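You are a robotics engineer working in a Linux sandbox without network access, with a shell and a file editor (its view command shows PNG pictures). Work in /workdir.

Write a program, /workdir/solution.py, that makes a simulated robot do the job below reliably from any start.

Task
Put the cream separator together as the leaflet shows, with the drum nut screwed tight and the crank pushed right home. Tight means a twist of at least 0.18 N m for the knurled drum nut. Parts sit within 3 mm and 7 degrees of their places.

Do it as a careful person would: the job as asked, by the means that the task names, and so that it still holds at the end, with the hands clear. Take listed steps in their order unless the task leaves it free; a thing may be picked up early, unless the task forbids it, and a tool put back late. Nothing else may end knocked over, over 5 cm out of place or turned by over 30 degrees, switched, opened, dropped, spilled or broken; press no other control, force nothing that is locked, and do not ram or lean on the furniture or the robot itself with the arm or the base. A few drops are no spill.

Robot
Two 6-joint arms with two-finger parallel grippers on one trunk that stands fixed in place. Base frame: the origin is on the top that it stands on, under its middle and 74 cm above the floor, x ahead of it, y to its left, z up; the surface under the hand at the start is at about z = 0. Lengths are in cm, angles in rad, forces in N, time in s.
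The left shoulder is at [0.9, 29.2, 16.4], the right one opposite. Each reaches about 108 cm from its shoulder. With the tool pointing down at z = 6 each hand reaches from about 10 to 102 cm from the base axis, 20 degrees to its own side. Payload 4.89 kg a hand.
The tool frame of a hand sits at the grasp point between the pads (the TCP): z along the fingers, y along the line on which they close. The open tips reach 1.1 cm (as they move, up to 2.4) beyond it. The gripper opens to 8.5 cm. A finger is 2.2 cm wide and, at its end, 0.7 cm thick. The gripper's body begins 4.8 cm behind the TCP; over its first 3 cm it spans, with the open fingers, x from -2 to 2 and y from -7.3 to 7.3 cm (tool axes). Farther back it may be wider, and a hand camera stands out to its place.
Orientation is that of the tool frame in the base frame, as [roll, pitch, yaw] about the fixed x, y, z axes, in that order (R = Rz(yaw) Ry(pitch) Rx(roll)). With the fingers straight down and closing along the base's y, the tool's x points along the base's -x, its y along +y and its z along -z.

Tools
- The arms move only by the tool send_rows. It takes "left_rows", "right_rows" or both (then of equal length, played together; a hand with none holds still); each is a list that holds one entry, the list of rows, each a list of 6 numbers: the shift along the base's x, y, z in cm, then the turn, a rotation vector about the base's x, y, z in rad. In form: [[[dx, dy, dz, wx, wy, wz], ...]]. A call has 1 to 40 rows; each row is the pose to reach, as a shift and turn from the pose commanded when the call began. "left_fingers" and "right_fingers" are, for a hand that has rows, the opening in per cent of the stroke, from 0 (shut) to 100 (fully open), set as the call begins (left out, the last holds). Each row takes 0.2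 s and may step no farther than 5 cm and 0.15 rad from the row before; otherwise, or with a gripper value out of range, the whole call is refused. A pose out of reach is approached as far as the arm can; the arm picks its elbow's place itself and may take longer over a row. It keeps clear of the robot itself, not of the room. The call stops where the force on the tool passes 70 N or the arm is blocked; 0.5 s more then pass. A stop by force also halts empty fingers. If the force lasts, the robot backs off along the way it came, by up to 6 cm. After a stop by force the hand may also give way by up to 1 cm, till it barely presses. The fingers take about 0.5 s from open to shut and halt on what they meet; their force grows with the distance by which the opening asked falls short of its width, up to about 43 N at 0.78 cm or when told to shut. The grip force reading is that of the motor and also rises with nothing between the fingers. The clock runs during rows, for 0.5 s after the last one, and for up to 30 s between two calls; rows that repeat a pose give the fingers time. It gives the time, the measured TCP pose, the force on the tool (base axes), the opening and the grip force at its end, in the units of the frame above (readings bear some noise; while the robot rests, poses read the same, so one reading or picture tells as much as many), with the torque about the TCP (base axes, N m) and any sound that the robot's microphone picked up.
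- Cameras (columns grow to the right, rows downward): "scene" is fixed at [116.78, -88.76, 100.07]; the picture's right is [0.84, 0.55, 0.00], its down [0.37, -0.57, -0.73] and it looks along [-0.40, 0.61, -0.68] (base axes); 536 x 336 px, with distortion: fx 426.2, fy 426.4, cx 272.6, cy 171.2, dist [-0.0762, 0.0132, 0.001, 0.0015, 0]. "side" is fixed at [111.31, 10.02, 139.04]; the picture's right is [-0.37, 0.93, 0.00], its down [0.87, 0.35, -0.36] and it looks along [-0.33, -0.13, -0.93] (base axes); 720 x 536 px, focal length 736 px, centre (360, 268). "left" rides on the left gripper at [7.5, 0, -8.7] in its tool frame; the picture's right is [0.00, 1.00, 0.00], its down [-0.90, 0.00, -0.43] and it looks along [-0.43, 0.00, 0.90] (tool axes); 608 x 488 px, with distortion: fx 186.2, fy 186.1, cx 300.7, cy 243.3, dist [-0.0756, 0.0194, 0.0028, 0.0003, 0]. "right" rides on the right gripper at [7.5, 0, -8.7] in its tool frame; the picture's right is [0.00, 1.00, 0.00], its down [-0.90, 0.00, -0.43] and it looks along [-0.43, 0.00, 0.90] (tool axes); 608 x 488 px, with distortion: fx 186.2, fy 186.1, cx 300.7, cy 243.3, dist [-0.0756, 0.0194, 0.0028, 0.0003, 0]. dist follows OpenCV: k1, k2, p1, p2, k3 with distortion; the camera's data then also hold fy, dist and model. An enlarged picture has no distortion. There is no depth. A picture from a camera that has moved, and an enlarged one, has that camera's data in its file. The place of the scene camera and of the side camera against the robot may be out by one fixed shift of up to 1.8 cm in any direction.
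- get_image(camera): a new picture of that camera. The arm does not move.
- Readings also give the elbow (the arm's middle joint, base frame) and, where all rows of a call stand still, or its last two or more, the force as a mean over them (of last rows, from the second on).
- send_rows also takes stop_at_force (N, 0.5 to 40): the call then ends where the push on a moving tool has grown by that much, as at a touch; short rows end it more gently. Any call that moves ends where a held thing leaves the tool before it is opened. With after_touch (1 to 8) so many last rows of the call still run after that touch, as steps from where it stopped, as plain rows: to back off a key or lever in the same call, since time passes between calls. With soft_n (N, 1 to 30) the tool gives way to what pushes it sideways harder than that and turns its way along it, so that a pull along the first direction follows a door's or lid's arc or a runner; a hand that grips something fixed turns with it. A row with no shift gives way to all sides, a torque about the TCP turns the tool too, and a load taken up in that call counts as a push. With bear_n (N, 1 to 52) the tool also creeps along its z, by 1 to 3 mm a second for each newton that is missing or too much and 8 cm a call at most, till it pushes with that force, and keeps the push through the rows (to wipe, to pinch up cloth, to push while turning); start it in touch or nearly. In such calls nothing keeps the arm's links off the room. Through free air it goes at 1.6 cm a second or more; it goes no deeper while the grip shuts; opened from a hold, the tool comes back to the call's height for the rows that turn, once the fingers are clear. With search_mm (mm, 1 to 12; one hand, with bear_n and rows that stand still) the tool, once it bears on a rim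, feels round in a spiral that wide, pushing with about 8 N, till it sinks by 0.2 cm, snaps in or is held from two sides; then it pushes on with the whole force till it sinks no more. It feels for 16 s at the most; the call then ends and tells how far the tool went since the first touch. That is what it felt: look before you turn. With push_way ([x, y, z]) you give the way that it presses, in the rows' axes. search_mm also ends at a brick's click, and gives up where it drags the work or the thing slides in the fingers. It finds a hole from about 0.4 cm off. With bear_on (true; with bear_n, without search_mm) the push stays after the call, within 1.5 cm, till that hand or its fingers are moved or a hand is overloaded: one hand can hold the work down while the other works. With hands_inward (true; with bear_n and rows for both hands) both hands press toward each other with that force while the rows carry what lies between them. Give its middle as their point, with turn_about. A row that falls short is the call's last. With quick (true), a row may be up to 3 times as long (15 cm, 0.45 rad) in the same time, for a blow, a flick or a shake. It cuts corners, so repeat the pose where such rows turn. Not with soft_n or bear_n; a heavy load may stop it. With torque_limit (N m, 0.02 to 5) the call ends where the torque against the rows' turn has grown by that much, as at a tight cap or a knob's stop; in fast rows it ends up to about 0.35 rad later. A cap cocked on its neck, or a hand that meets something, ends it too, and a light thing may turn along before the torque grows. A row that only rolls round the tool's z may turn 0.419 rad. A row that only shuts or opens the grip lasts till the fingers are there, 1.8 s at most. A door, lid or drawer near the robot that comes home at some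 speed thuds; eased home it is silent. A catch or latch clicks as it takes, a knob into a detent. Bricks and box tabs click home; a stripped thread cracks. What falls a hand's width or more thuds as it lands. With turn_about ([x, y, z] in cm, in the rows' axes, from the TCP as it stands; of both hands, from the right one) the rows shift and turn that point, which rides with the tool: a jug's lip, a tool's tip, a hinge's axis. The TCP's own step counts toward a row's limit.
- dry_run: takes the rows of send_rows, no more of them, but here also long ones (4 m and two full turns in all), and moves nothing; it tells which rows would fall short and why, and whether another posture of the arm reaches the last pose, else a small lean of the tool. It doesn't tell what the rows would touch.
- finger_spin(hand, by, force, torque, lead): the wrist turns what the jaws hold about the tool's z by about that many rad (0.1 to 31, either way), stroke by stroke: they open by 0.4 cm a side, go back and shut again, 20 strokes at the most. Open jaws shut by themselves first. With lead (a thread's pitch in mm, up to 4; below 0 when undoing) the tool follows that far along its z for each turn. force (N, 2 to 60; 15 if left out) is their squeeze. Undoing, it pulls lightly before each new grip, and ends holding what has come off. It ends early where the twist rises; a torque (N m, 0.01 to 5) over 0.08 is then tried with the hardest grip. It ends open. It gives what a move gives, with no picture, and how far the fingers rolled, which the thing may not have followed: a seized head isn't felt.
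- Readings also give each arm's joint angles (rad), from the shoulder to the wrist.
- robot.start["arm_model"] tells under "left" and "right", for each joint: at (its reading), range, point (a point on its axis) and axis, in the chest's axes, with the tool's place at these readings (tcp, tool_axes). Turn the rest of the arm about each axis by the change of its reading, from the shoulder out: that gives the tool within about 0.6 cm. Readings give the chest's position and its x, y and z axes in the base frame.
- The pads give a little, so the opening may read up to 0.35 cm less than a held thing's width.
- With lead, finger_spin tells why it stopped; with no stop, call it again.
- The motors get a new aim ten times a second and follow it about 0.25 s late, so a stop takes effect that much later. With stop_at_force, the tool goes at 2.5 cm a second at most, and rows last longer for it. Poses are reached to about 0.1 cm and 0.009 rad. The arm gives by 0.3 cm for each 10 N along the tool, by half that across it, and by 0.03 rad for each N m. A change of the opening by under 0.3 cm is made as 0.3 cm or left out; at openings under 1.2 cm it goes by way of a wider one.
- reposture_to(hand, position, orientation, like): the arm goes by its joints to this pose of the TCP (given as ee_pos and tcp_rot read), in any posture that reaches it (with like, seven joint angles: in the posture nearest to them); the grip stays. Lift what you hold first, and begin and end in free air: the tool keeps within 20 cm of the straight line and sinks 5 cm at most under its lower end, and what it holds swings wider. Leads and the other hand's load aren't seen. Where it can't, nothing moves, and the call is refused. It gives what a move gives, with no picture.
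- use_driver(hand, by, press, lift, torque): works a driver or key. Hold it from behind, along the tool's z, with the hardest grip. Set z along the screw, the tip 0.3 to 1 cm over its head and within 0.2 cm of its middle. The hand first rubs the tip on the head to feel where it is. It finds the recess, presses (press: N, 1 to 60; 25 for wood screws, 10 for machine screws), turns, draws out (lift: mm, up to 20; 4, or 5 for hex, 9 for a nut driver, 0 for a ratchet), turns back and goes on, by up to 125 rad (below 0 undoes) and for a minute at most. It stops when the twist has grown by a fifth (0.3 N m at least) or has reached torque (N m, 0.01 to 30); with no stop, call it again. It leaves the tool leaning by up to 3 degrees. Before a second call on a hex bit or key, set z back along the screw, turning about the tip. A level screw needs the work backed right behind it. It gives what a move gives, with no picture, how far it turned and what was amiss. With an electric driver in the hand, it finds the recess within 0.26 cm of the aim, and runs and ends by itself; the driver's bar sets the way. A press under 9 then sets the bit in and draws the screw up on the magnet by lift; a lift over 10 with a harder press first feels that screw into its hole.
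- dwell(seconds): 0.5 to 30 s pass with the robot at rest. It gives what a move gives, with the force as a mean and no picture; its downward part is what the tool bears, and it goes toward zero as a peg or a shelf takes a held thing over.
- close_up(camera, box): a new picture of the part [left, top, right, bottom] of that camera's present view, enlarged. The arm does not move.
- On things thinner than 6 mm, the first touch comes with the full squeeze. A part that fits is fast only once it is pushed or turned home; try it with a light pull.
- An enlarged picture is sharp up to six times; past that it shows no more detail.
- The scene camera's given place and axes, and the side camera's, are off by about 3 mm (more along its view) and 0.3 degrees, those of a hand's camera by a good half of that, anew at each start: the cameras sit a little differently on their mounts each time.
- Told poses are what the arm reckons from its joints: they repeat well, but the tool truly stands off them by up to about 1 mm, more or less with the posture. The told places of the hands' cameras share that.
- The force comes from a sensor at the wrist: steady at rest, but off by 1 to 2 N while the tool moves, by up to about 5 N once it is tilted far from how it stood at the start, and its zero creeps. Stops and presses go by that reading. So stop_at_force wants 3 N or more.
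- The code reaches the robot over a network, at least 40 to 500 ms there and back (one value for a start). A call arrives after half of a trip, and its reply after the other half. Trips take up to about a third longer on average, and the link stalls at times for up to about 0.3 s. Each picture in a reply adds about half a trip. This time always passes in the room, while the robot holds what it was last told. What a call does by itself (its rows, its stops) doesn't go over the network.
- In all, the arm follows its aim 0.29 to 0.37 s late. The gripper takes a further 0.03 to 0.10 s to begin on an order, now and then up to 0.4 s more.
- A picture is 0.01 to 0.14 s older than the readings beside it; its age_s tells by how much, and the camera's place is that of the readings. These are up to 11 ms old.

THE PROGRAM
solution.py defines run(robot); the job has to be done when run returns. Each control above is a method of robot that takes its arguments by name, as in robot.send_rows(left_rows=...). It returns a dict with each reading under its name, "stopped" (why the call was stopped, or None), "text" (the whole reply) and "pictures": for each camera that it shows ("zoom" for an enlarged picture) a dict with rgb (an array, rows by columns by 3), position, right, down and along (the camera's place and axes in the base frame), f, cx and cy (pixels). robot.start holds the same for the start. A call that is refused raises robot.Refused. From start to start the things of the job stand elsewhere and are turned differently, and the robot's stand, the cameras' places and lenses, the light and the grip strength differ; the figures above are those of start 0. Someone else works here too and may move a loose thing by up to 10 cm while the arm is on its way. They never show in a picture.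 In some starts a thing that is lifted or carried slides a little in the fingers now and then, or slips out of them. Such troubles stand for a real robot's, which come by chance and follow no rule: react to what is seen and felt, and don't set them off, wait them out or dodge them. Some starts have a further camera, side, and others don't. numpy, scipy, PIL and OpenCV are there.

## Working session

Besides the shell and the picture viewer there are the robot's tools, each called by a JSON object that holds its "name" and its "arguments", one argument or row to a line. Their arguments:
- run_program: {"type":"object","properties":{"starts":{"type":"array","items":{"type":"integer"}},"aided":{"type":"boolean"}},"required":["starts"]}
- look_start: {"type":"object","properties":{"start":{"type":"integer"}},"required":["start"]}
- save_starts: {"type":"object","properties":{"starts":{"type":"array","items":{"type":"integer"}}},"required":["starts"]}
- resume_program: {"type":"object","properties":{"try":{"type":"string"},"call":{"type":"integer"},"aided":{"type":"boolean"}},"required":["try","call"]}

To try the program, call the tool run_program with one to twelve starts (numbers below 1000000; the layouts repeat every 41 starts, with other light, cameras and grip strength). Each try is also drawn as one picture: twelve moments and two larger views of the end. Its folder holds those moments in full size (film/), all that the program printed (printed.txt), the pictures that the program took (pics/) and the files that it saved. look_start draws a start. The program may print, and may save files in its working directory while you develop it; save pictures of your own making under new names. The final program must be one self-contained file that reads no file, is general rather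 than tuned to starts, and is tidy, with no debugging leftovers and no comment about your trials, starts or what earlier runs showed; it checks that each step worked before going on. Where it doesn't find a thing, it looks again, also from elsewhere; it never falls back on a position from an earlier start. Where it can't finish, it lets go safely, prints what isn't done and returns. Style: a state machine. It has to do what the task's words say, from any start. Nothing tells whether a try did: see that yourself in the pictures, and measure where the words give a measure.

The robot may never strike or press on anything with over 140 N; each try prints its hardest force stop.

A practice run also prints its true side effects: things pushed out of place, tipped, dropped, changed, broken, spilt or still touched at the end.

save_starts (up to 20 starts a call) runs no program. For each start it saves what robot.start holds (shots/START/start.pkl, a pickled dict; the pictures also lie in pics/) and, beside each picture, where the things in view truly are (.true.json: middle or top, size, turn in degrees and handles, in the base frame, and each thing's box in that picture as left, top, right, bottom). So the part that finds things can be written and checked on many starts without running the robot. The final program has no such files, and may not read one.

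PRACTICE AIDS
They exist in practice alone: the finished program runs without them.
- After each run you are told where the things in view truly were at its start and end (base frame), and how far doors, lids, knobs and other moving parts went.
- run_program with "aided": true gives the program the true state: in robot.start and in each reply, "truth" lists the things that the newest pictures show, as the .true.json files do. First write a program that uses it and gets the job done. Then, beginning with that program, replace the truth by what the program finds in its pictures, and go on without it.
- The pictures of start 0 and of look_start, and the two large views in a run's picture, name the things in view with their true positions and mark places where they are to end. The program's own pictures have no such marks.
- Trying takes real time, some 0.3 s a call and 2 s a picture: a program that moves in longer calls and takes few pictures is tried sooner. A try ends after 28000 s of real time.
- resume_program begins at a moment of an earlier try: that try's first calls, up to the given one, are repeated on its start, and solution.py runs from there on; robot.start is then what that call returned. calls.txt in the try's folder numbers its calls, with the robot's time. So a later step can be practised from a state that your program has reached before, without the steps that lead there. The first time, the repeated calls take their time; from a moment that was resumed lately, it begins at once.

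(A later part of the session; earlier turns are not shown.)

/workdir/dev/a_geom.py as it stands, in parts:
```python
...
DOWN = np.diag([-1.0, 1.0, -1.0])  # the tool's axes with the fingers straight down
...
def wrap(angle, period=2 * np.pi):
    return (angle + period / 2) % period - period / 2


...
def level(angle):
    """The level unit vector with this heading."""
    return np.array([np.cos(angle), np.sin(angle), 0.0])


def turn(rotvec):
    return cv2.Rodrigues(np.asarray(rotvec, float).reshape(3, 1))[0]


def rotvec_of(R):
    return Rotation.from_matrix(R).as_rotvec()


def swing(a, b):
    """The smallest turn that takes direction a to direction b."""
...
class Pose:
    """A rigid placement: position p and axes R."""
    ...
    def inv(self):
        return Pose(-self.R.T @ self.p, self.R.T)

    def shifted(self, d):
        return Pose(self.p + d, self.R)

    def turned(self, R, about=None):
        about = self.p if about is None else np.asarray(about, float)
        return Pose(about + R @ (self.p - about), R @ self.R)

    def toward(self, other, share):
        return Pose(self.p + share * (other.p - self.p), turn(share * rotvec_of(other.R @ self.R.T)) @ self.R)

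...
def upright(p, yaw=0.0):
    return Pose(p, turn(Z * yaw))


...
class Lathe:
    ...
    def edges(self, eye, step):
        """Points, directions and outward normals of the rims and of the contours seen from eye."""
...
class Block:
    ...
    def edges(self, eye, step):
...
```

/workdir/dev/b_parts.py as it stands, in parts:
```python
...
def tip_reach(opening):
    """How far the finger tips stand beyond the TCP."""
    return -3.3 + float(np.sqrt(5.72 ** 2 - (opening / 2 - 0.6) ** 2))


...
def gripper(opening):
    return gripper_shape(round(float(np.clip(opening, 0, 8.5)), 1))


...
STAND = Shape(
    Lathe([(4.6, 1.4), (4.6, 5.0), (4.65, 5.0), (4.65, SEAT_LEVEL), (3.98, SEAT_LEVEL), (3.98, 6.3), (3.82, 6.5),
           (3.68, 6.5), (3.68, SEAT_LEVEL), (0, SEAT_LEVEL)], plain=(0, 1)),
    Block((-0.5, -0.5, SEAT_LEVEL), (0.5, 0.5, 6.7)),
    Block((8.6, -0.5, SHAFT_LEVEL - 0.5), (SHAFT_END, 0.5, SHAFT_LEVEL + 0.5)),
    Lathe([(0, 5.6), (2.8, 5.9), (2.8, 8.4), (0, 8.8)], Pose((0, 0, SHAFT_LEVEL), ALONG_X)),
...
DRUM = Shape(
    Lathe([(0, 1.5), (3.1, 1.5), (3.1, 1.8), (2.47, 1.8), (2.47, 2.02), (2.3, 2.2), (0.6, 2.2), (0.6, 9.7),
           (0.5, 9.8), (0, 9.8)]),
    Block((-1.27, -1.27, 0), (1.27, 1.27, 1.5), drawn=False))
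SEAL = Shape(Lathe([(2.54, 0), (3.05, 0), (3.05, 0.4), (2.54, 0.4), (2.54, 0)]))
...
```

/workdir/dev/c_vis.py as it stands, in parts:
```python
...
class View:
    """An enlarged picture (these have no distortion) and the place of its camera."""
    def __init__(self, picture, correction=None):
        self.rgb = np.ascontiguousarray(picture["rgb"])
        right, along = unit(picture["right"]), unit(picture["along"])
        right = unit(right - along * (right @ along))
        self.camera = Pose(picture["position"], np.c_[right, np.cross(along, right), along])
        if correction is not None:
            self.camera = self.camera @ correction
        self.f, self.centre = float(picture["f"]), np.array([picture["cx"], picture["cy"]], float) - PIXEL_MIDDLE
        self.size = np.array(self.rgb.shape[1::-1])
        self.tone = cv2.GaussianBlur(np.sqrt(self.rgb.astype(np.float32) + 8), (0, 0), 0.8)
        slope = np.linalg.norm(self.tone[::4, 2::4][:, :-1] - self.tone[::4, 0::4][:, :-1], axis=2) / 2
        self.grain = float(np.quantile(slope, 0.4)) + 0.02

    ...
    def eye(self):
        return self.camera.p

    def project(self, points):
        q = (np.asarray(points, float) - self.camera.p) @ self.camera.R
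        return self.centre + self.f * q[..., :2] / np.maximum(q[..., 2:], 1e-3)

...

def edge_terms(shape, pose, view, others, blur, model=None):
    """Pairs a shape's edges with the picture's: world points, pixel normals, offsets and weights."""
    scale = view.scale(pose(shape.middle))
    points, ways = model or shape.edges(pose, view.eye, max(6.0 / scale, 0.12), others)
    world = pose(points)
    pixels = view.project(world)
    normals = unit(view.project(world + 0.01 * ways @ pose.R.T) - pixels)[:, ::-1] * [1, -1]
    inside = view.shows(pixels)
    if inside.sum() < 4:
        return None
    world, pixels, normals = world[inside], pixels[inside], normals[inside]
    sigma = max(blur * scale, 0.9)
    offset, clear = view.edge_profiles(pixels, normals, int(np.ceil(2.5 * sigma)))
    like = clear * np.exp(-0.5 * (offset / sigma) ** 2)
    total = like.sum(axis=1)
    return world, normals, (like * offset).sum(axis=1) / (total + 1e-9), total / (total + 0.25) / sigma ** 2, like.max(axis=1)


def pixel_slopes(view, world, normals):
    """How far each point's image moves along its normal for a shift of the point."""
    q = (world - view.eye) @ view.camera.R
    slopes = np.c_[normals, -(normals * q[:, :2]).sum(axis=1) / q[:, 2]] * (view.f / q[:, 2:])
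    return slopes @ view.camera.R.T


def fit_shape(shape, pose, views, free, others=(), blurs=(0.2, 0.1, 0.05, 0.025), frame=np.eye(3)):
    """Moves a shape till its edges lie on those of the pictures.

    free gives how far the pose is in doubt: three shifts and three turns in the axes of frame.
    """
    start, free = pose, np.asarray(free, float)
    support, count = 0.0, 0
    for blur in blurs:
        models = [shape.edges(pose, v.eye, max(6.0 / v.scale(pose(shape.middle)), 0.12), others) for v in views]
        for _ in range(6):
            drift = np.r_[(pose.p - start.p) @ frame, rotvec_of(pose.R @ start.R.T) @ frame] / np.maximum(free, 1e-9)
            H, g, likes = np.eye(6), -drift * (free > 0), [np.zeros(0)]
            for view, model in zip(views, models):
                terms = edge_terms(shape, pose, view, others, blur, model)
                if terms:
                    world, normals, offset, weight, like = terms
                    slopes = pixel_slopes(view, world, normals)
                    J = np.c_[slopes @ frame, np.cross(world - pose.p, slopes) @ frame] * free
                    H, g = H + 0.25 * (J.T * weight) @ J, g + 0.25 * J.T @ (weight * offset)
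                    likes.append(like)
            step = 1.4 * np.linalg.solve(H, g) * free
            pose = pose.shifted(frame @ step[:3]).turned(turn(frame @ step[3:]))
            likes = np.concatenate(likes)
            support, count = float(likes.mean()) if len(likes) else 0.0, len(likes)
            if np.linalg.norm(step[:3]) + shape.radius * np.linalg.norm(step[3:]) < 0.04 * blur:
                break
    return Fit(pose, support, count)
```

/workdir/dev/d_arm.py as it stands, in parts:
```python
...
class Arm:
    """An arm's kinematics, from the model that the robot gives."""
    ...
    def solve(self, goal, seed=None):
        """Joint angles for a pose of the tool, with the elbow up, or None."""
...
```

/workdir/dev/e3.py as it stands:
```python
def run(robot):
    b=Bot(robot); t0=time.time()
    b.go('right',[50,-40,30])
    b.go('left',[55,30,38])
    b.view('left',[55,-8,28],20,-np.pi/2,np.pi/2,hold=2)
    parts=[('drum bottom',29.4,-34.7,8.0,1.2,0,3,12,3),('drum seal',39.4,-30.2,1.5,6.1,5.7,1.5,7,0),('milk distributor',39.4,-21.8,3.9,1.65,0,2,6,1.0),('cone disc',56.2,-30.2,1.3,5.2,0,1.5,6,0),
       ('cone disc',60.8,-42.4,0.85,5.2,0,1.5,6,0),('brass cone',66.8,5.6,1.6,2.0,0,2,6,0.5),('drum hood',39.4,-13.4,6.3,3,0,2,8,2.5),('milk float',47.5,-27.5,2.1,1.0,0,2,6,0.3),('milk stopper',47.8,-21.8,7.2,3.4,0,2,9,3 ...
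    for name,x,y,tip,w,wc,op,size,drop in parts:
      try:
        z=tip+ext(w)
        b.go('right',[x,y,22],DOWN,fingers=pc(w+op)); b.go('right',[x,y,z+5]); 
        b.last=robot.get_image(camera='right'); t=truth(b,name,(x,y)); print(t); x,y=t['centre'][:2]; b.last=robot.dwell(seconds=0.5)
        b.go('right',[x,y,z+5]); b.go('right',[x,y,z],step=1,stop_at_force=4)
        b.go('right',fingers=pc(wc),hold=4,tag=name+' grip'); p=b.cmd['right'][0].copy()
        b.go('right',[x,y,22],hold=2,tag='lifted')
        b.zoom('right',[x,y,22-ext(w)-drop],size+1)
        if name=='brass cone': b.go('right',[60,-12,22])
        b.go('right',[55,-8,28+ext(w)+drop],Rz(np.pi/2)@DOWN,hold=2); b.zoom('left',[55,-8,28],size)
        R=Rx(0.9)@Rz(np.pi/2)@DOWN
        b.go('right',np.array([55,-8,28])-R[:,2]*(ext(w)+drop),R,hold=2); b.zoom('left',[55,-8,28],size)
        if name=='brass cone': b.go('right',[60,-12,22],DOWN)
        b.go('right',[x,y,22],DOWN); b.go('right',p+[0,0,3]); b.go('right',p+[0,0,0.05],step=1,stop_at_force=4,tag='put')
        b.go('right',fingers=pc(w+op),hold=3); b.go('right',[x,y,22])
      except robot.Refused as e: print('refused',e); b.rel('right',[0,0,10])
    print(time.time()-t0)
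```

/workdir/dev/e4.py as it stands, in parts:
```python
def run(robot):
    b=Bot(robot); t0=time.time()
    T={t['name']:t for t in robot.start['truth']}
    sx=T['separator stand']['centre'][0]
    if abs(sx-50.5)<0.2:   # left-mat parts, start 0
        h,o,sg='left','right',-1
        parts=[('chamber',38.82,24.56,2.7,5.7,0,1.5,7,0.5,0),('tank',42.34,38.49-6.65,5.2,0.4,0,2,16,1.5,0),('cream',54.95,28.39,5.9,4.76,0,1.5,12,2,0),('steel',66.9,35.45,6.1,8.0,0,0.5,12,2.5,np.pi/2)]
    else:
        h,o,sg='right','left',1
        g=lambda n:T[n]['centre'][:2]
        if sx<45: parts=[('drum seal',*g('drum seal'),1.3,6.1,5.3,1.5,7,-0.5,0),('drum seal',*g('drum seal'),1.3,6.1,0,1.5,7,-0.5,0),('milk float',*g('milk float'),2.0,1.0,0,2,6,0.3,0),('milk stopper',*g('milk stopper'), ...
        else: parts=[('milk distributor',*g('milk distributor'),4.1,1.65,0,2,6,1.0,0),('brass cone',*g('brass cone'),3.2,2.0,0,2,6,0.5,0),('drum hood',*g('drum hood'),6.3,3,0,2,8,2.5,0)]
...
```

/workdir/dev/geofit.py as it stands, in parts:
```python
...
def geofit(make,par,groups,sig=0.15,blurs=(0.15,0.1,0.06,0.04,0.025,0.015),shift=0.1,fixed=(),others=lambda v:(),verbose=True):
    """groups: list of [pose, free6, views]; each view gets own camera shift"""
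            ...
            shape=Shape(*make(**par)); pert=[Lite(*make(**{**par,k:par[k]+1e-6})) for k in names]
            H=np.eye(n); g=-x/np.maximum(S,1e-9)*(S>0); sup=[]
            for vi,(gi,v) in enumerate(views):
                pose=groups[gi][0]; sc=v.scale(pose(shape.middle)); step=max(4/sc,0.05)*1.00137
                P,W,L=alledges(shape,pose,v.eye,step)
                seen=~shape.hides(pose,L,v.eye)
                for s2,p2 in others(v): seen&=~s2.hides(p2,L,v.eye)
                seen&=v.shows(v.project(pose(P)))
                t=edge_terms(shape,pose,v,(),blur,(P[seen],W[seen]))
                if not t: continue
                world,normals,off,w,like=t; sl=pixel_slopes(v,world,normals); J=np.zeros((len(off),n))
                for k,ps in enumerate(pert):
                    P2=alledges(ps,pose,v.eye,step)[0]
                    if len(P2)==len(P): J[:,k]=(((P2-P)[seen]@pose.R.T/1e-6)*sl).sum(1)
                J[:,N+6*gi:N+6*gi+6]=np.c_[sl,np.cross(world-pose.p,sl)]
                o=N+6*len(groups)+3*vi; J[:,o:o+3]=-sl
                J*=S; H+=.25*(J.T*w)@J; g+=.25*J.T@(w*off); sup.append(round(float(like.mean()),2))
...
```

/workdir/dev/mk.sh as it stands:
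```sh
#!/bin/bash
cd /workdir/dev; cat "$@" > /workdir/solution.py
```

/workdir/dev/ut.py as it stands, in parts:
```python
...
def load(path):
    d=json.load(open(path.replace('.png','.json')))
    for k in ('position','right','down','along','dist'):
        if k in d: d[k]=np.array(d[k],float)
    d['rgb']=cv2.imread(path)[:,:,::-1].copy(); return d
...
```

View /workdir/pics/m.png

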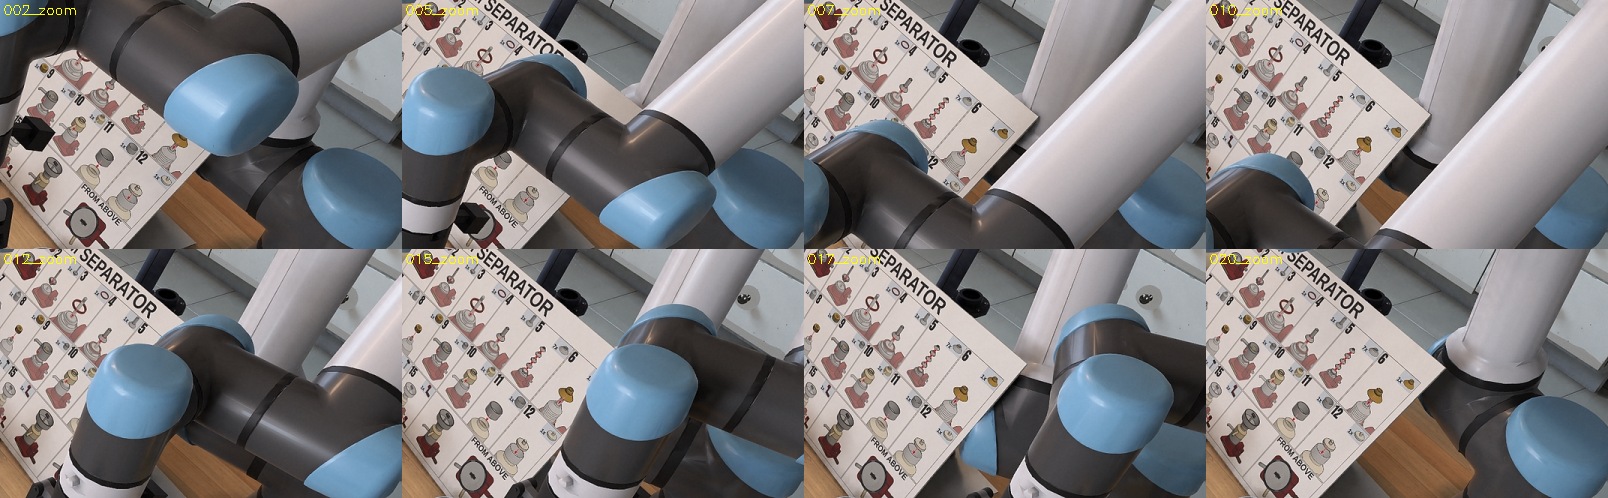

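```bash
cd /workdir/dev; cat > e_hand.py <<'EOF'

class Hand:
    """One arm with its gripper and camera."""

    def __init__(self, link, side):
        self.link, self.side = link, side
        start = link.robot.start
        self.arm = Arm(start, side)
        picture = start["pictures"][side]
        self.lens = float(picture["f"]), np.array([picture["cx"], picture["cy"]]), np.array(picture["rgb"].shape[1::-1])
        self.mount = self.pose.inv() @ View(picture).camera
        self.correction = Pose()
        self.calibrated = False
        self.held = None  # the thing in the fingers
        self.hold = Pose()  # its pose in the tool's frame

    def reading(self, name):
        return np.array(self.link.last[f"{self.side}_{name}"], float)

    @property
    def pose(self):
        return Pose(self.reading("ee_pos"), Rotation.from_euler("xyz", self.reading("tcp_rot")).as_matrix())

    @property
    def joints(self):
        return self.reading("joint angles")[Arm.JOINTS]

    @property
    def opening(self):
        return float(self.reading("gripper_width"))

    @property
    def force(self):
        return self.reading("mean force" if f"{self.side}_mean force" in self.link.last else "contact_force")

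    @property
    def camera(self):
        return self.pose @ self.mount @ self.correction

    def play(self, poses, opening=None, **options):
        """Sends poses as rows. Gives why the hand stopped early, or None."""
        if opening is not None:
            options[f"{self.side}_fingers"] = float(np.clip(opening / 8.5 * 100, 0, 100))
        start = self.pose
        while poses:
            rows, before = [], start
            for pose in poses[:40]:
                w = rotvec_of(pose.R @ start.R.T)
                if rows and np.linalg.norm(w) > 2.9:
                    break
                rows.append([float(v) for v in np.r_[pose.p - start.p, w]])
                before = pose
            stopped = self.link.call("send_rows", **{f"{self.side}_rows": [rows]}, **options)["stopped"]
            if stopped:
                return stopped
            poses, start = poses[len(rows):], before
        return None

    def move(self, *legs, step=4.0, opening=None, **options):
        """Goes through legs, each a pose or a list of poses, easing off at the end of each."""
        poses, here = [], self.pose
        for leg in legs:
            poses += eased([here] + (leg if isinstance(leg, list) else [leg]), step)
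            here = poses[-1]
        return self.play(poses + [here], opening, **options)

    def feel(self, goal, force=4.0, step=0.4, **options):
        """Goes straight toward goal till the tool meets something."""
        here = self.pose
        count = int(np.ceil(max(np.linalg.norm(goal.p - here.p) / step,
                                np.linalg.norm(rotvec_of(goal.R @ here.R.T)) / 0.05, 1)))
        poses = [here.toward(goal, (i + 1) / count) for i in range(count)]
        return self.play(poses, stop_at_force=force, **options)

    def fingers(self, opening):
        return self.play([self.pose] * 3, opening)

    def look(self, points, margin=1.0):
        """An enlarged picture that takes in these points."""
        f, centre, size = self.lens
        q = self.camera.inv()(np.atleast_2d(points))
        depth = np.maximum(q[:, 2:], 3.0)
        pixels, pad = centre + f * q[:, :2] / depth, f * margin / depth
        low, high = np.clip((pixels - pad).min(axis=0), 0, size), np.clip((pixels + pad).max(axis=0), 0, size)
        half = size / 2 * np.clip(((high - low) / size).max(), 1 / 6, 1)
        middle = np.clip((low + high) / 2, half, size - half)
        box = [int(round(v)) for v in np.r_[middle - half, middle + half]]
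        view = View(self.link.call("close_up", camera=self.side, box=box)["pictures"]["zoom"], self.correction)
        view.blinds = [(gripper(self.opening), self.pose)]
        return view


def eased(path, step, turn_step=0.13):
    """Poses for rows along a path, with short rows at both ends."""
    lengths = [max(np.linalg.norm(b.p - a.p) / step, np.linalg.norm(rotvec_of(b.R @ a.R.T)) / turn_step, 1e-6)
               for a, b in zip(path, path[1:])]
    marks = np.r_[0, np.cumsum(lengths)]
    for count in range(1, 400):
        speeds = np.minimum(np.minimum(np.arange(count) + 1, count - np.arange(count)) * 0.34, 1)
        if speeds.sum() >= marks[-1]:
            break
    poses = []
    for mark in np.cumsum(speeds) / speeds.sum() * marks[-1]:
        i = min(np.searchsorted(marks, mark), len(lengths)) - 1
        poses.append(path[i].toward(path[i + 1], (mark - marks[i]) / lengths[i]))
    return poses


class Link:
    """The connection to the robot; keeps the newest readings."""

    def __init__(self, robot):
        self.robot, self.last = robot, robot.start

    def call(self, control, **arguments):
        reply = getattr(self.robot, control)(**arguments)
        self.last = reply if "left_ee_pos" in reply else {**self.last, **reply}
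        return reply

EOF
python3 - <<'EOF'
import re
s=open('/workdir/dev/c_vis.py').read()
s=s.replace("""        self.size = np.array(self.rgb.shape[1::-1])
""","""        self.size = np.array(self.rgb.shape[1::-1])
        self.blinds = []  # shapes and poses that hide a part of the picture
""")
s=s.replace("""def edge_terms(shape, pose, view, others, blur, model=None):
    \"\"\"Pairs a shape's edges with the picture's: world points, pixel normals, offsets and weights.\"\"\"
    scale = view.scale(pose(shape.middle))
    points, ways = model or shape.edges(pose, view.eye, max(6.0 / scale, 0.12), others)
""","""def seen_edges(shape, pose, view, others):
    return shape.edges(pose, view.eye, max(6.0 / view.scale(pose(shape.middle)), 0.12), [*view.blinds, *others])


def edge_terms(shape, pose, view, blur, model):
    \"\"\"Pairs a shape's edges with the picture's: world points, pixel normals, offsets, weights and matches.\"\"\"
    scale = view.scale(pose(shape.middle))
    points, ways = model
""")
s=s.replace("[shape.edges(pose, v.eye, max(6.0 / v.scale(pose(shape.middle)), 0.12), others) for v in views]","[seen_edges(shape, pose, view, others) for view in views]")
s=s.replace("edge_terms(shape, pose, view, others, blur, model)","edge_terms(shape, pose, view, blur, model)")
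s+='''
def calibrate(shape, pose, views):
    """Finds how a hand's camera truly sits on its mount, from views of one thing that stands level."""
    free = np.array([0.5, 0.5, 0.03, 0, 0, 0.05, 0.2, 0.2, 0.3, 0.004, 0.004, 0.004])
    told, total, correction = [view.camera for view in views], np.zeros(12), Pose()
    for blur in np.repeat([0.25, 0.15, 0.08, 0.04, 0.025], 4):
        H, g = np.eye(12), -total
        for view in views:
            terms = edge_terms(shape, pose, view, blur, seen_edges(shape, pose, view, ()))
            if terms:
                world, normals, offset, weight, _ = terms
                slopes, R = pixel_slopes(view, world, normals), view.camera.R
                J = np.c_[slopes, np.cross(world - pose.p, slopes), -slopes @ R, -np.cross(world - view.eye, slopes) @ R]
                H, g = H + 0.02 * ((J * free).T * weight) @ (J * free), g + 0.02 * (J * free).T @ (weight * offset)
        step = np.linalg.solve(H, g)
        total, step = total + step, step * free
        pose, correction = pose.shifted(step[:3]).turned(turn(step[3:6])), correction @ Pose(step[6:9], turn(step[9:]))
        for view, camera in zip(views, told):
            view.camera = camera @ correction
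    return pose, correction

'''
open('/workdir/dev/c_vis.py','w').write(s)
s=open('/workdir/dev/geofit.py').read().replace("edge_terms(shape,pose,v,(),blur,","edge_terms(shape,pose,v,blur,")
open('/workdir/dev/geofit.py','w').write(s)
EOF
cat > x_lib.py <<'EOF'

# ---- experiment helpers
import pickle, time
def Rz(a): return turn(Z*a)
def tool_at(p,yaw=0.0): return Pose(p,Rz(yaw)@DOWN)
def r2(v): return np.round(np.asarray(v,float),2).tolist()
def ps(P): return '%s yaw %.1f tilt %.1f'%(r2(P.p),np.degrees(P.yaw),np.degrees(P.tilt))
def show(h,tag=''):
    r=h.link.last
    print(tag,'t',r['clock'],r2(h.pose.p),'F',r2(h.force),'T',r2(h.reading('torque')),'w',h.opening,r[h.side+'_finger_force'])
    for l in r['text'].split('\n'):
        if not l.startswith(('clock','left_','right_','chest')) and 'joints allow' not in l and 'changed by as much as was asked' not in l: print('     >',l[:400])
def truth(link,name,near=None):
    T=[t for t in link.last.get('truth',[]) if t['name']==name]
    if near is not None: T.sort(key=lambda t:np.hypot(t['centre'][0]-near[0],t['centre'][1]-near[1]))
    return T[0] if T else None
def tr(link,name,near=None):
    t=truth(link,name,near); return t and (t['centre'],t['yaw'],t['tilt'],t['foot_top_z'])
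NP=[0]
def draw(view,items,tag=''):
    im=view.rgb[:,:,::-1].copy()
    for shape,pose in items:
        pts,_=seen_edges(shape,pose,view,[o for o in items if o[0] is not shape])
        for u,v in view.project(pose(pts)):
            if abs(u)<5000 and abs(v)<5000: cv2.circle(im,(int(u*16),int(v*16)),14,(0,255,0),-1,cv2.LINE_AA,4)
    NP[0]+=1; cv2.imwrite('o%03d_%s.jpg'%(NP[0],tag.replace(' ','_')),im)
def look_at(h,shape,pose,margin=1.0): return h.look(pose(shape.points[::7]),margin)
def view_pose(h,P,dist,yaw,tilt):
    R=Rz(yaw)@turn(-Y*(tilt-0.449))@DOWN
    return Pose(np.array(P,float)-R@h.mount.axis*dist-R@h.mount.p,R)
def calib(h,stand,yaws=(-2.0,0,2.0),zs=(15,27)):
    vs=[]
    for i,z in enumerate(zs):
        for yaw in (yaws if i%2==0 else yaws[::-1]):
            h.move(tool_at([*stand.p[:2],z],yaw),opening=8.5); vs.append(look_at(h,STAND,stand,0.5))
    stand,c=calibrate(STAND,stand,vs); h.correction=h.correction@c
    print(h.side,'calib',r2(c.p),r2(np.degrees(rotvec_of(c.R))),'stand',ps(stand),[r2(fit_shape(STAND,stand,[v],[.3,.3,.3,0,0,.02]).pose.p-stand.p) for v in vs])
    return stand
EOF
cat > e7.py <<'EOF'
def pick(h,shape,pose,name,w,tip,clear=1.5,yaw=0,free=(.4,.4,.03,0,0,0),up=4):
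    top=pose(shape.points)[:,2].max()
    g=lambda z:tool_at([*pose.p[:2],z+tip_reach(w)],yaw)
    h.move(tool_at([*h.pose.p[:2],max(h.pose.p[2],24)],h.pose.yaw-np.pi),g(22),g(top+2),opening=w+clear)
    v=look_at(h,shape,pose); f=fit_shape(shape,pose,[v],free,blurs=(.4,.2,.1,.05,.025)); print(name,'seen',ps(f.pose),'%.2f'%f.support,tr(h.link,name,pose.p)); pose=f.pose
    draw(v,[(shape,pose)],name+' pick')
    h.move(g(top+1)); s=h.feel(g(pose.p[2]+tip),step=.5); 
    if s: show(h,'touch')
    h.fingers(0); show(h,'grip'); h.hold=h.pose.inv()@pose
    h.move(h.pose.shifted(Z*up),step=1.5)
    return pose
def inhand(h,shape,name,extra=()):
    P=h.pose@h.hold; v=look_at(h,shape,P,.7); f=fit_shape(shape,P,[v],(.2,.2,.1,.05,.05,.05))
    draw(v,[(shape,f.pose)],name+' held'); d=f.pose.p-P.p
    print(name,'held d',r2(d),'tilt %.1f'%np.degrees(f.pose.tilt),'%.2f'%f.support,tr(h.link,name,P.p),'est',r2(f.pose.p)); h.hold=h.pose.inv()@f.pose
def put_at(h,P): return P@h.hold.inv()
def level_over(h,xy,z,yaw=None):
    P=h.pose@h.hold; R=swing(P.axis,Z)@P.R
    if yaw is not None: R=Rz(wrap(yaw-(h.pose.yaw-np.pi)))@R
    return put_at(h,Pose([xy[0],xy[1],z],R))
def run(robot):
    link=Link(robot); R,L=Hand(link,'right'),Hand(link,'left'); h=R
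    T={t['name']:t for t in robot.start['truth']}; t=T['separator stand']; a=np.radians(t['yaw'])
    stand=upright(np.r_[t['centre'][:2],0]-2.3*level(a),a)
    L.move(tool_at([50,42,36]))
    R.move(tool_at([*stand.p[:2],30]))
    stand=calib(R,stand); R.move(tool_at([*stand.p[:2],27]))
    S=stand.p
    L.move(view_pose(L,S+Z*11,24,-1.2,1.25))
    c=T['drum bottom']['centre']
    R.move(tool_at([c[0],c[1],24])); R.look([c],8); c=truth(link,'drum bottom')['centre']
    pick(R,DRUM,upright([c[0],c[1],0]),'drum bottom',1.2,6.8,2.5,up=12)
    R.move(level_over(R,S,12)); inhand(R,DRUM,'drum bottom')
    R.move(level_over(R,S,7.5)); inhand(R,DRUM,'drum bottom'); L.look([S+Z*7],4)
    s=R.feel(level_over(R,S,5.2),step=.2); show(R,'down'); print((R.pose@R.hold).p); L.look([S+Z*7],4); print(tr(link,'drum bottom'))
    pickle.dump((stand,R.correction,R.hold),open('/workdir/dev/st7.pkl','wb')) if 0 else print('STATE',stand.p.tolist(),stand.yaw,R.correction.p.tolist(),rotvec_of(R.correction.R).tolist())
    for k in range(3):
        P=R.pose; s=R.play([P.turned(Rz(0.04*(i+1))) for i in range(14)],bear_n=6,torque_limit=0.12); show(R,'turn'); print(ps(R.pose@R.hold)); L.look([S+Z*7],4); print(tr(link,'drum bottom'))
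        if (R.pose@R.hold).p[2]<6.2: break
    R.feel(R.pose.shifted(-Z*1.5),step=.2); show(R,'seat'); print(ps(R.pose@R.hold))
    R.fingers(3); R.move(R.pose.shifted(Z*6)); L.look([S+Z*9],6); print(tr(link,'drum bottom'),tr(link,'separator stand'))
EOF
./mk.sh a_geom.py b_parts.py c_vis.py d_arm.py e_hand.py x_lib.py e7.py
```

```text
(no output)
```

{"name": "run_program", "arguments": {
  "starts": [0],
  "aided": true
}}

```text
start 0: the program ran to its end; ended at 77 s after 37 calls; force stops 0; side effects: none; picture: runs/012_start0/film.png
truly, at the start (base frame, cm): separator stand middle [50.5, 7.9, 5.2], turned -86.0 degrees; drum bottom middle [29.4, -34.7, 4.9], turned 5.0 degrees; drum seal middle [39.4, -30.2, 1.9], turned 90.0 degrees; milk distributor middle [39.4, -21.8, 3.1], turned 90.0 degrees; cone disc middle [69.4, -41.7, 1.3], turned -25.0 degrees; cone disc middle [64.6, -30.2, 2.5], turned 90.0 degrees; cone disc middle [64.6, -21.8, 2.5], turned 90.0 degrees; cone disc middle [63.3, -3.6, 0.8], turned 178.0 degrees; cone disc middle [60.8, -42.4, 1.6], turned 70.0 degrees; cone disc middle [56.2, -30.2, 2.5], turned 90.0 degrees; cone disc middle [56.2, -21.8, 2.5], turned 90.0 degrees; brass cone middle [66.8, 5.6, 1.1], turned 143.0 degrees; drum hood middle [39.4, -13.4, 4.0], turned 90.0 degrees; milk float middle [47.5, -27.5, 1.8], turned -82.0 degrees; milk stopper middle [47.8, -21.8, 4.6], turned 90.0 degrees; separator crank middle [47.9, -13.5, 1.8], turned 90.0 degrees
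truly, at the end (base frame, cm): separator stand middle [50.5, 7.9, 5.2], turned -86.0 degrees; drum bottom middle [50.4, 10.2, 10.7], turned 7.0 degrees; drum seal middle [39.4, -30.2, 1.9], turned 90.0 degrees; milk distributor middle [39.4, -21.8, 3.1], turned 90.0 degrees; cone disc middle [69.4, -41.7, 1.3], turned -25.0 degrees; cone disc middle [64.6, -30.2, 2.5], turned 90.0 degrees; cone disc middle [64.6, -21.8, 2.5], turned 90.0 degrees; cone disc middle [63.3, -3.6, 0.8], turned 178.0 degrees; cone disc middle [60.8, -42.4, 1.6], turned 70.0 degrees; cone disc middle [56.2, -30.2, 2.5], turned 90.0 degrees; cone disc middle [56.2, -21.8, 2.5], turned 90.0 degrees; brass cone middle [66.8, 5.6, 1.1], turned 143.0 degrees; drum hood middle [39.4, -13.4, 4.0], turned 90.0 degrees; milk float middle [47.5, -27.5, 1.8], turned -82.0 degrees; milk stopper middle [47.8, -21.8, 4.6], turned 90.0 degrees; separator crank middle [47.9, -13.5, 1.8], turned 90.0 degrees
right calib [-0.05, 0.05, -0.0] [0.28, -0.01, -0.01] stand [50.37, 10.17, -0.0] yaw -86.3 tilt 0.0 [[-0.03, -0.08, -0.12], [0.01, -0.0, 0.01], [-0.03, -0.02, 0.02], [0.0, 0.02, 0.05], [0.02, -0.0, 0.03], [0.0, -0.03, -0.16]]
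drum bottom seen [29.4, -34.72, -0.01] yaw 0.0 tilt 0.0 0.63 ([29.4, -34.7, 4.9], 5.0, 0, [0.0, 9.8])
grip t 56.5 [29.42, -34.7, 9.29] F [0.1, 0.03, 0.27] T [-0.04, -0.01, 0.02] w 1.19 42.3
drum bottom held d [0.05, 0.04, 0.0] tilt 0.7 0.59 ([50.4, 10.2, 16.8], 4.0, 0, [11.9, 21.8]) est [50.39, 10.21, 11.92]
drum bottom held d [-0.02, -0.01, -0.01] tilt 0.2 0.54 ([50.4, 10.2, 12.5], 4.0, 0, [7.5, 17.4]) est [50.41, 10.18, 7.52]
down t 69.5 [50.43, 10.25, 15.05] F [0.1, 0.2, 0.4] T [-0.01, -0.04, 0.01] w 1.19 42.8
[50.40304333 10.18795156  5.74629702]
([50.4, 10.3, 10.7], 4.0, 0, [5.8, 15.6])
STATE [50.37083194745746, 10.168749945089713, -0.0006295735658692443] -1.5058702645739475 [-0.04834249097396466, 0.05060902489822651, -0.0010369119466788557] [0.004823993032310763, -0.00024822983884606687, -0.00011830772464257751]
turn t 71.3 [50.39, 10.22, 15.04] F [-0.6, -0.1, 0.8] T [0.02, 0.0, 0.01] w 1.15 42.8
     > stopped in row 5 (right hand): the torque grew by the amount asked; the commanded pose is now the measured one
[50.34, 10.13, 5.74] yaw 5.5 tilt 0.1
([50.4, 10.2, 10.7], 7.0, 0, [5.8, 15.6])
seat t 72.9 [50.4, 10.22, 15.04] F [-0.3, 0.0, 0.7] T [0.02, -0.01, 0.01] w 1.15 42.9
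[50.37, 10.14, 5.74] yaw 5.5 tilt 0.2
([50.4, 10.2, 10.7], 7.0, 0, [5.8, 15.6]) ([50.5, 7.9, 5.2], -86.0, 0, [0.0, 10.3])
```

```bash
cd /workdir; ls runs/012_start0/pics/*zoom.png | tail -4; python3 dev/ut.py pics/m.png 3 0.8 runs/012_start0/o00[13]*.jpg $(ls runs/012_start0/pics/*zoom.png | tail -4); tail -12 runs/012_start0/calls.txt | cut -c1-150
```

```text
runs/012_start0/pics/038_zoom.png
runs/012_start0/pics/041_zoom.png
runs/012_start0/pics/043_zoom.png
runs/012_start0/pics/048_zoom.png
26 63.8 s close_up
27 65.6 s send_rows
28 65.8 s close_up
29 66.2 s close_up
30 69.5 s send_rows
31 69.7 s close_up
32 71.3 s send_rows
33 71.5 s close_up
34 72.9 s send_rows
35 74.6 s send_rows
36 76.4 s send_rows
37 76.6 s close_up
```

View /workdir/pics/m.png

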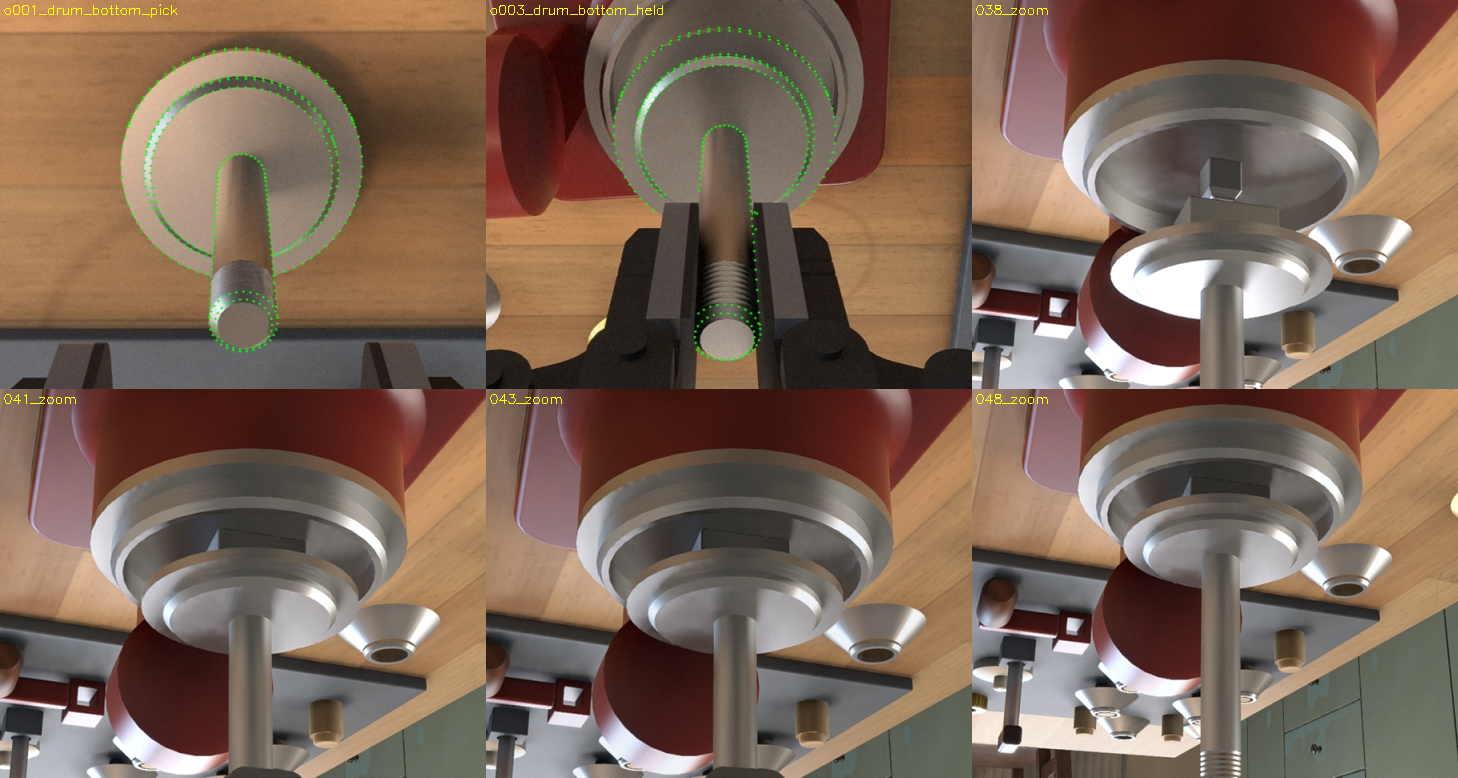

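```bash
cd /workdir/dev; cat >> x_lib.py <<'EOF'
class Shim:
    def __init__(s,robot,start): s.r=robot; s.start=start; s.Refused=robot.Refused
    def __getattr__(s,k): return getattr(s.r,k)
def resumed(robot,n):
    link=Link(Shim(robot,pickle.load(open('/workdir/shots/%d/start.pkl'%n,'rb')))); R,L=Hand(link,'right'),Hand(link,'left')
    link.call('dwell',seconds=0.5); return link,R,L
def pick(h,shape,pose,name,w,tip,clear=1.5,yaw=0,free=(.4,.4,.03,0,0,0),up=4,close=0,hi=24,quiet=False):
    top=pose(shape.points)[:,2].max()
    g=lambda z:tool_at([*pose.p[:2],z+tip_reach(w)],yaw)
    h.move(tool_at([*h.pose.p[:2],max(h.pose.p[2],hi)],h.pose.yaw-np.pi),g(hi-2),g(top+2),opening=min(w+clear,8.5))
    v=look_at(h,shape,pose); f=fit_shape(shape,pose,[v],free,blurs=(.4,.2,.1,.05,.025)); print(name,'seen',ps(f.pose),'%.2f'%f.support,tr(h.link,name,pose.p)); pose=f.pose
    draw(v,[(shape,pose)],name+' pick')
    h.move(g(top+.7)); s=h.feel(g(pose.p[2]+tip),step=.5); 
    if s: show(h,'touch')
    h.fingers(close); show(h,'grip'); h.hold=h.pose.inv()@pose
    if h.move(h.pose.shifted(Z*up),step=1.5): show(h,'lift')
    return pose
def inhand(h,shape,name,free=(.2,.2,.1,.05,.05,.05)):
    P=h.pose@h.hold; v=look_at(h,shape,P,.7); f=fit_shape(shape,P,[v],free)
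    draw(v,[(shape,f.pose)],name+' held'); d=f.pose.p-P.p
    print(name,'held d',r2(d),'tilt %.1f'%np.degrees(f.pose.tilt),'%.2f'%f.support,tr(h.link,name,P.p),'est',r2(f.pose.p)); h.hold=h.pose.inv()@f.pose
def put_at(h,P): return P@h.hold.inv()
def level_over(h,xy,z,yaw=None):
    P=h.pose@h.hold; R=swing(P.axis,Z)@P.R
    if yaw is not None: R=Rz(wrap(yaw-(h.pose.yaw-np.pi)))@R
    return put_at(h,Pose([xy[0],xy[1],z],R))
def carry(h,S,z,yaw=None):
    G=level_over(h,S,z,yaw)
    if h.move(Pose([*h.pose.p[:2],max(G.p[2],h.pose.p[2])],h.pose.R),G,step=3): show(h,'carry')
EOF
cat > e8.py <<'EOF'
def run(robot):
    link,R,L=resumed(robot,0); h=R
    R.correction=Pose([-0.048,0.05,0],turn([0.00482,-0.00025,-0.00012])); S=np.array([50.38,10.19,0])
    R.move(tool_at([*S[:2],20]),opening=5); R.feel(tool_at([*S[:2],7.5])); show(R,'palm')
    R.play([R.pose]*8,bear_n=25); show(R,'press'); L.look([S+Z*9],6); print(tr(link,'drum bottom'))
    R.move(tool_at([*S[:2],22]))
    pick(R,SEAL,upright([39.4,-30.2,1.7]),'drum seal',6.1,-0.2,1.2,up=3); show(R,'up')
    carry(R,S,16.5); R.look([S+Z*16.5],5); print(tr(link,'drum seal'))
    R.feel(level_over(R,S,7.7)); show(R,'down'); print(ps(R.pose@R.hold)); L.look([S+Z*9],5); print(tr(link,'drum seal'))
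    R.fingers(7); show(R,'open'); L.look([S+Z*9],5); print(tr(link,'drum seal'))
    R.move(tool_at([*S[:2],20])); R.look([S+Z*8],4); print(tr(link,'drum seal'))
EOF
./mk.sh a_geom.py b_parts.py c_vis.py d_arm.py e_hand.py x_lib.py e8.py
```

```text
(no output)
```

{"name": "resume_program", "arguments": {
  "try": "012_start0",
  "call": 37,
  "aided": true
}}

```text
start 0: the program ran to its end; ended at 114 s after 20 calls; force stops 0; side effects: none; picture: runs/013_start0/film.png
truly, at the start (base frame, cm): separator stand middle [50.5, 7.9, 5.2], turned -86.0 degrees; drum bottom middle [29.4, -34.7, 4.9], turned 5.0 degrees; drum seal middle [39.4, -30.2, 1.9], turned 90.0 degrees; milk distributor middle [39.4, -21.8, 3.1], turned 90.0 degrees; cone disc middle [69.4, -41.7, 1.3], turned -25.0 degrees; cone disc middle [64.6, -30.2, 2.5], turned 90.0 degrees; cone disc middle [64.6, -21.8, 2.5], turned 90.0 degrees; cone disc middle [63.3, -3.6, 0.8], turned 178.0 degrees; cone disc middle [60.8, -42.4, 1.6], turned 70.0 degrees; cone disc middle [56.2, -30.2, 2.5], turned 90.0 degrees; cone disc middle [56.2, -21.8, 2.5], turned 90.0 degrees; brass cone middle [66.8, 5.6, 1.1], turned 143.0 degrees; drum hood middle [39.4, -13.4, 4.0], turned 90.0 degrees; milk float middle [47.5, -27.5, 1.8], turned -82.0 degrees; milk stopper middle [47.8, -21.8, 4.6], turned 90.0 degrees; separator crank middle [47.9, -13.5, 1.8], turned 90.0 degrees
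truly, at the end (base frame, cm): separator stand middle [50.5, 7.9, 5.2], turned -86.0 degrees; drum bottom middle [50.4, 10.2, 10.7], turned 7.0 degrees; drum seal middle [39.5, -29.9, 1.8], turned 92.0 degrees; milk distributor middle [39.4, -21.8, 3.1], turned 90.0 degrees; cone disc middle [69.4, -41.7, 1.3], turned -25.0 degrees; cone disc middle [64.6, -30.2, 2.5], turned 90.0 degrees; cone disc middle [64.6, -21.8, 2.5], turned 90.0 degrees; cone disc middle [63.3, -3.6, 0.8], turned 178.0 degrees; cone disc middle [60.8, -42.4, 1.6], turned 70.0 degrees; cone disc middle [56.2, -30.2, 2.5], turned 90.0 degrees; cone disc middle [56.2, -21.8, 2.5], turned 90.0 degrees; brass cone middle [66.8, 5.6, 1.1], turned 143.0 degrees; drum hood middle [39.4, -13.4, 4.0], turned 90.0 degrees; milk float middle [47.5, -27.5, 1.8], turned -82.0 degrees; milk stopper middle [47.8, -21.8, 4.6], turned 90.0 degrees; separator crank middle [47.9, -13.5, 1.8], turned 90.0 degrees
palm t 85.5 [50.41, 10.15, 10.78] F [-0.4, -0.7, 0.9] T [0.06, -0.01, 0.0] w 5.0 0.0
press t 87.9 [50.52, 10.23, 10.78] F [-3.43, -4.24, 21.42] T [0.25, -0.13, -0.02] w 5.0 0.1
([50.4, 10.2, 10.7], 7.0, 1, [5.8, 15.6])
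drum seal seen [39.39, -30.22, 1.69] yaw 0.0 tilt 0.0 0.72 ([39.4, -30.2, 1.9], 90.0, 0, [1.7, 2.1])
grip t 100.6 [39.39, -30.23, 3.42] F [-0.27, -0.15, 0.25] T [0.05, -0.06, 0.01] w 6.09 42.5
lift t 102.0 [39.31, -30.22, 6.08] F [-0.2, -0.2, 0.0] T [0.03, -0.03, 0.0] w 0.0 34.2
     > stopped in row 4 (right hand): the held thing left the tool; the commanded pose is now the measured one
up t 102.0 [39.31, -30.22, 6.08] F [-0.2, -0.2, 0.0] T [0.03, -0.03, 0.0] w 0.0 34.2
     > stopped in row 4 (right hand): the held thing left the tool; the commanded pose is now the measured one
([39.5, -29.9, 1.8], 92.0, 16, [0.6, 3.1])
down t 109.3 [50.38, 10.19, 17.97] F [-0.6, -0.7, 3.1] T [0.04, -0.03, 0.01] w 0.0 34.7
[50.38, 10.2, 16.24] yaw -0.0 tilt 0.1
([39.5, -29.9, 1.8], 92.0, 16, [0.6, 3.1])
open t 111.7 [50.38, 10.19, 17.96] F [0.02, -0.39, 0.26] T [0.04, 0.01, 0.02] w 7.03 0.1
([39.5, -29.9, 1.8], 92.0, 16, [0.6, 3.1])
([39.5, -29.9, 1.8], 92.0, 16, [0.6, 3.1])
```

```bash
cd /workdir/dev; cat > e9.py <<'EOF'
def run(robot):
    link,R,L=resumed(robot,0); h=R
    R.correction=Pose([-0.048,0.05,0],turn([0.00482,-0.00025,-0.00012])); S=np.array([50.38,10.19,0])
    R.move(tool_at([*S[:2],22]))
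    C=np.array([39.4,-30.2,0])
    def st(tag):
        R.look([C+Z*2.5],4); print(tag,'tip %.2f'%(R.pose.p[2]-tip_reach(R.opening)),'w',R.opening,link.last['right_finger_force'],'Fz',R.force[2],tr(link,'drum seal'),link.last['stopped'])
    R.move(tool_at([*C[:2],22]),opening=7.3)
    for tip,close,rise in ((1.75,0,0.15),(1.5,0,0.15),(1.75,4.0,0.15),(1.75,2.0,0.15)):
        print('--',tip,close)
        R.move(tool_at([*C[:2],6]),opening=7.3); R.feel(tool_at([*C[:2],tip+tip_reach(6.1)])); R.fingers(close); st('grip')
        for k in range(7):
            R.play([R.pose.shifted(Z*rise)]*2); st(k)
            if R.opening<4.5: break
        R.play([R.pose.shifted(Z*0.3*i) for i in (1,2,3,4,5,5)]); st('up')
        if R.opening>2.5 and link.last['right_finger_force']>3: R.feel(tool_at([*C[:2],4.0]),step=.2); st('down')
        R.fingers(7.3); st('open')
        t=truth(link,'drum seal')
        if t['tilt']>2 or abs(t['centre'][2]-1.9)>.1: break
EOF
./mk.sh a_geom.py b_parts.py c_vis.py d_arm.py e_hand.py x_lib.py e9.py
```

```text
(no output)
```

{"name": "resume_program", "arguments": {
  "try": "012_start0",
  "call": 37,
  "aided": true
}}

```text
start 0: the program ran to its end; ended at 102 s after 17 calls; force stops 1, the hardest at 70 N; side effects: none; picture: runs/014_start0/film.png
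truly, at the start (base frame, cm): separator stand middle [50.5, 7.9, 5.2], turned -86.0 degrees; drum bottom middle [29.4, -34.7, 4.9], turned 5.0 degrees; drum seal middle [39.4, -30.2, 1.9], turned 90.0 degrees; milk distributor middle [39.4, -21.8, 3.1], turned 90.0 degrees; cone disc middle [69.4, -41.7, 1.3], turned -25.0 degrees; cone disc middle [64.6, -30.2, 2.5], turned 90.0 degrees; cone disc middle [64.6, -21.8, 2.5], turned 90.0 degrees; cone disc middle [63.3, -3.6, 0.8], turned 178.0 degrees; cone disc middle [60.8, -42.4, 1.6], turned 70.0 degrees; cone disc middle [56.2, -30.2, 2.5], turned 90.0 degrees; cone disc middle [56.2, -21.8, 2.5], turned 90.0 degrees; brass cone middle [66.8, 5.6, 1.1], turned 143.0 degrees; drum hood middle [39.4, -13.4, 4.0], turned 90.0 degrees; milk float middle [47.5, -27.5, 1.8], turned -82.0 degrees; milk stopper middle [47.8, -21.8, 4.6], turned 90.0 degrees; separator crank middle [47.9, -13.5, 1.8], turned 90.0 degrees
truly, at the end (base frame, cm): separator stand middle [50.5, 7.9, 5.2], turned -86.0 degrees; drum bottom middle [50.4, 10.2, 10.7], turned 7.0 degrees; drum seal middle [39.5, -27.7, 1.8], turned -176.0 degrees; milk distributor middle [39.4, -21.8, 3.1], turned 90.0 degrees; cone disc middle [69.6, -41.8, 1.3], turned -25.0 degrees; cone disc middle [64.6, -30.1, 2.5], turned 90.0 degrees; cone disc middle [64.6, -21.7, 2.5], turned 90.0 degrees; cone disc middle [63.3, -3.6, 0.8], turned 178.0 degrees; cone disc middle [60.8, -42.3, 1.6], turned 70.0 degrees; cone disc middle [56.2, -30.1, 2.5], turned 90.0 degrees; cone disc middle [56.2, -21.7, 2.5], turned 90.0 degrees; brass cone middle [66.8, 5.6, 1.1], turned 143.0 degrees; drum hood middle [39.3, -13.4, 4.0], turned 90.0 degrees; milk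 float middle [47.5, -27.5, 1.8], turned -82.0 degrees; milk stopper middle [47.8, -21.8, 4.6], turned 90.0 degrees; separator crank middle [47.8, -13.5, 1.8], turned 90.0 degrees
-- 1.75 0
grip tip 1.73 w 6.09 43.1 Fz 0.39 ([39.4, -30.2, 1.9], 90.0, 0, [1.7, 2.1]) None
0 tip 1.84 w 6.09 42.8 Fz 0.3 ([39.4, -30.2, 2.0], 90.0, 0, [1.8, 2.2]) None
1 tip 1.71 w 4.41 39.3 Fz 2.1 ([40.3, -26.7, 1.7], 166.0, 15, [0.8, 2.7]) None
up tip 3.22 w 4.41 41.5 Fz -7.6 ([40.3, -26.7, 3.2], 166.0, 16, [2.0, 4.4]) None
down tip 2.09 w 0.73 42.4 Fz 11.4 ([39.4, -27.6, 2.2], -177.0, 8, [1.5, 2.8]) None
open tip 3.11 w 7.28 0.0 Fz 0.02 ([39.5, -27.7, 1.8], -176.0, 16, [0.7, 2.9]) None
```

```bash
cd /workdir; python3 dev/ut.py pics/m.png 4 0.7 $(ls runs/014_start0/pics/*zoom.png | tail -6) $(ls runs/013_start0/pics/*zoom.png | tail -4 | head -1); grep -v "^$" runs/014_start0/calls.txt | tail -18 | cut -c1-200
```

```text
37 76.6 s close_up
38 78.0 s dwell
39 79.6 s send_rows
40 83.2 s send_rows
41 85.5 s send_rows
42 87.9 s send_rows
43 89.6 s send_rows
44 89.8 s close_up
45 91.1 s send_rows
46 91.3 s close_up
47 93.4 s send_rows
48 93.6 s close_up
49 95.8 s send_rows
50 96.0 s close_up
51 98.9 s send_rows
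52 99.1 s close_up
53 102.0 s send_rows
54 102.2 s close_up
```

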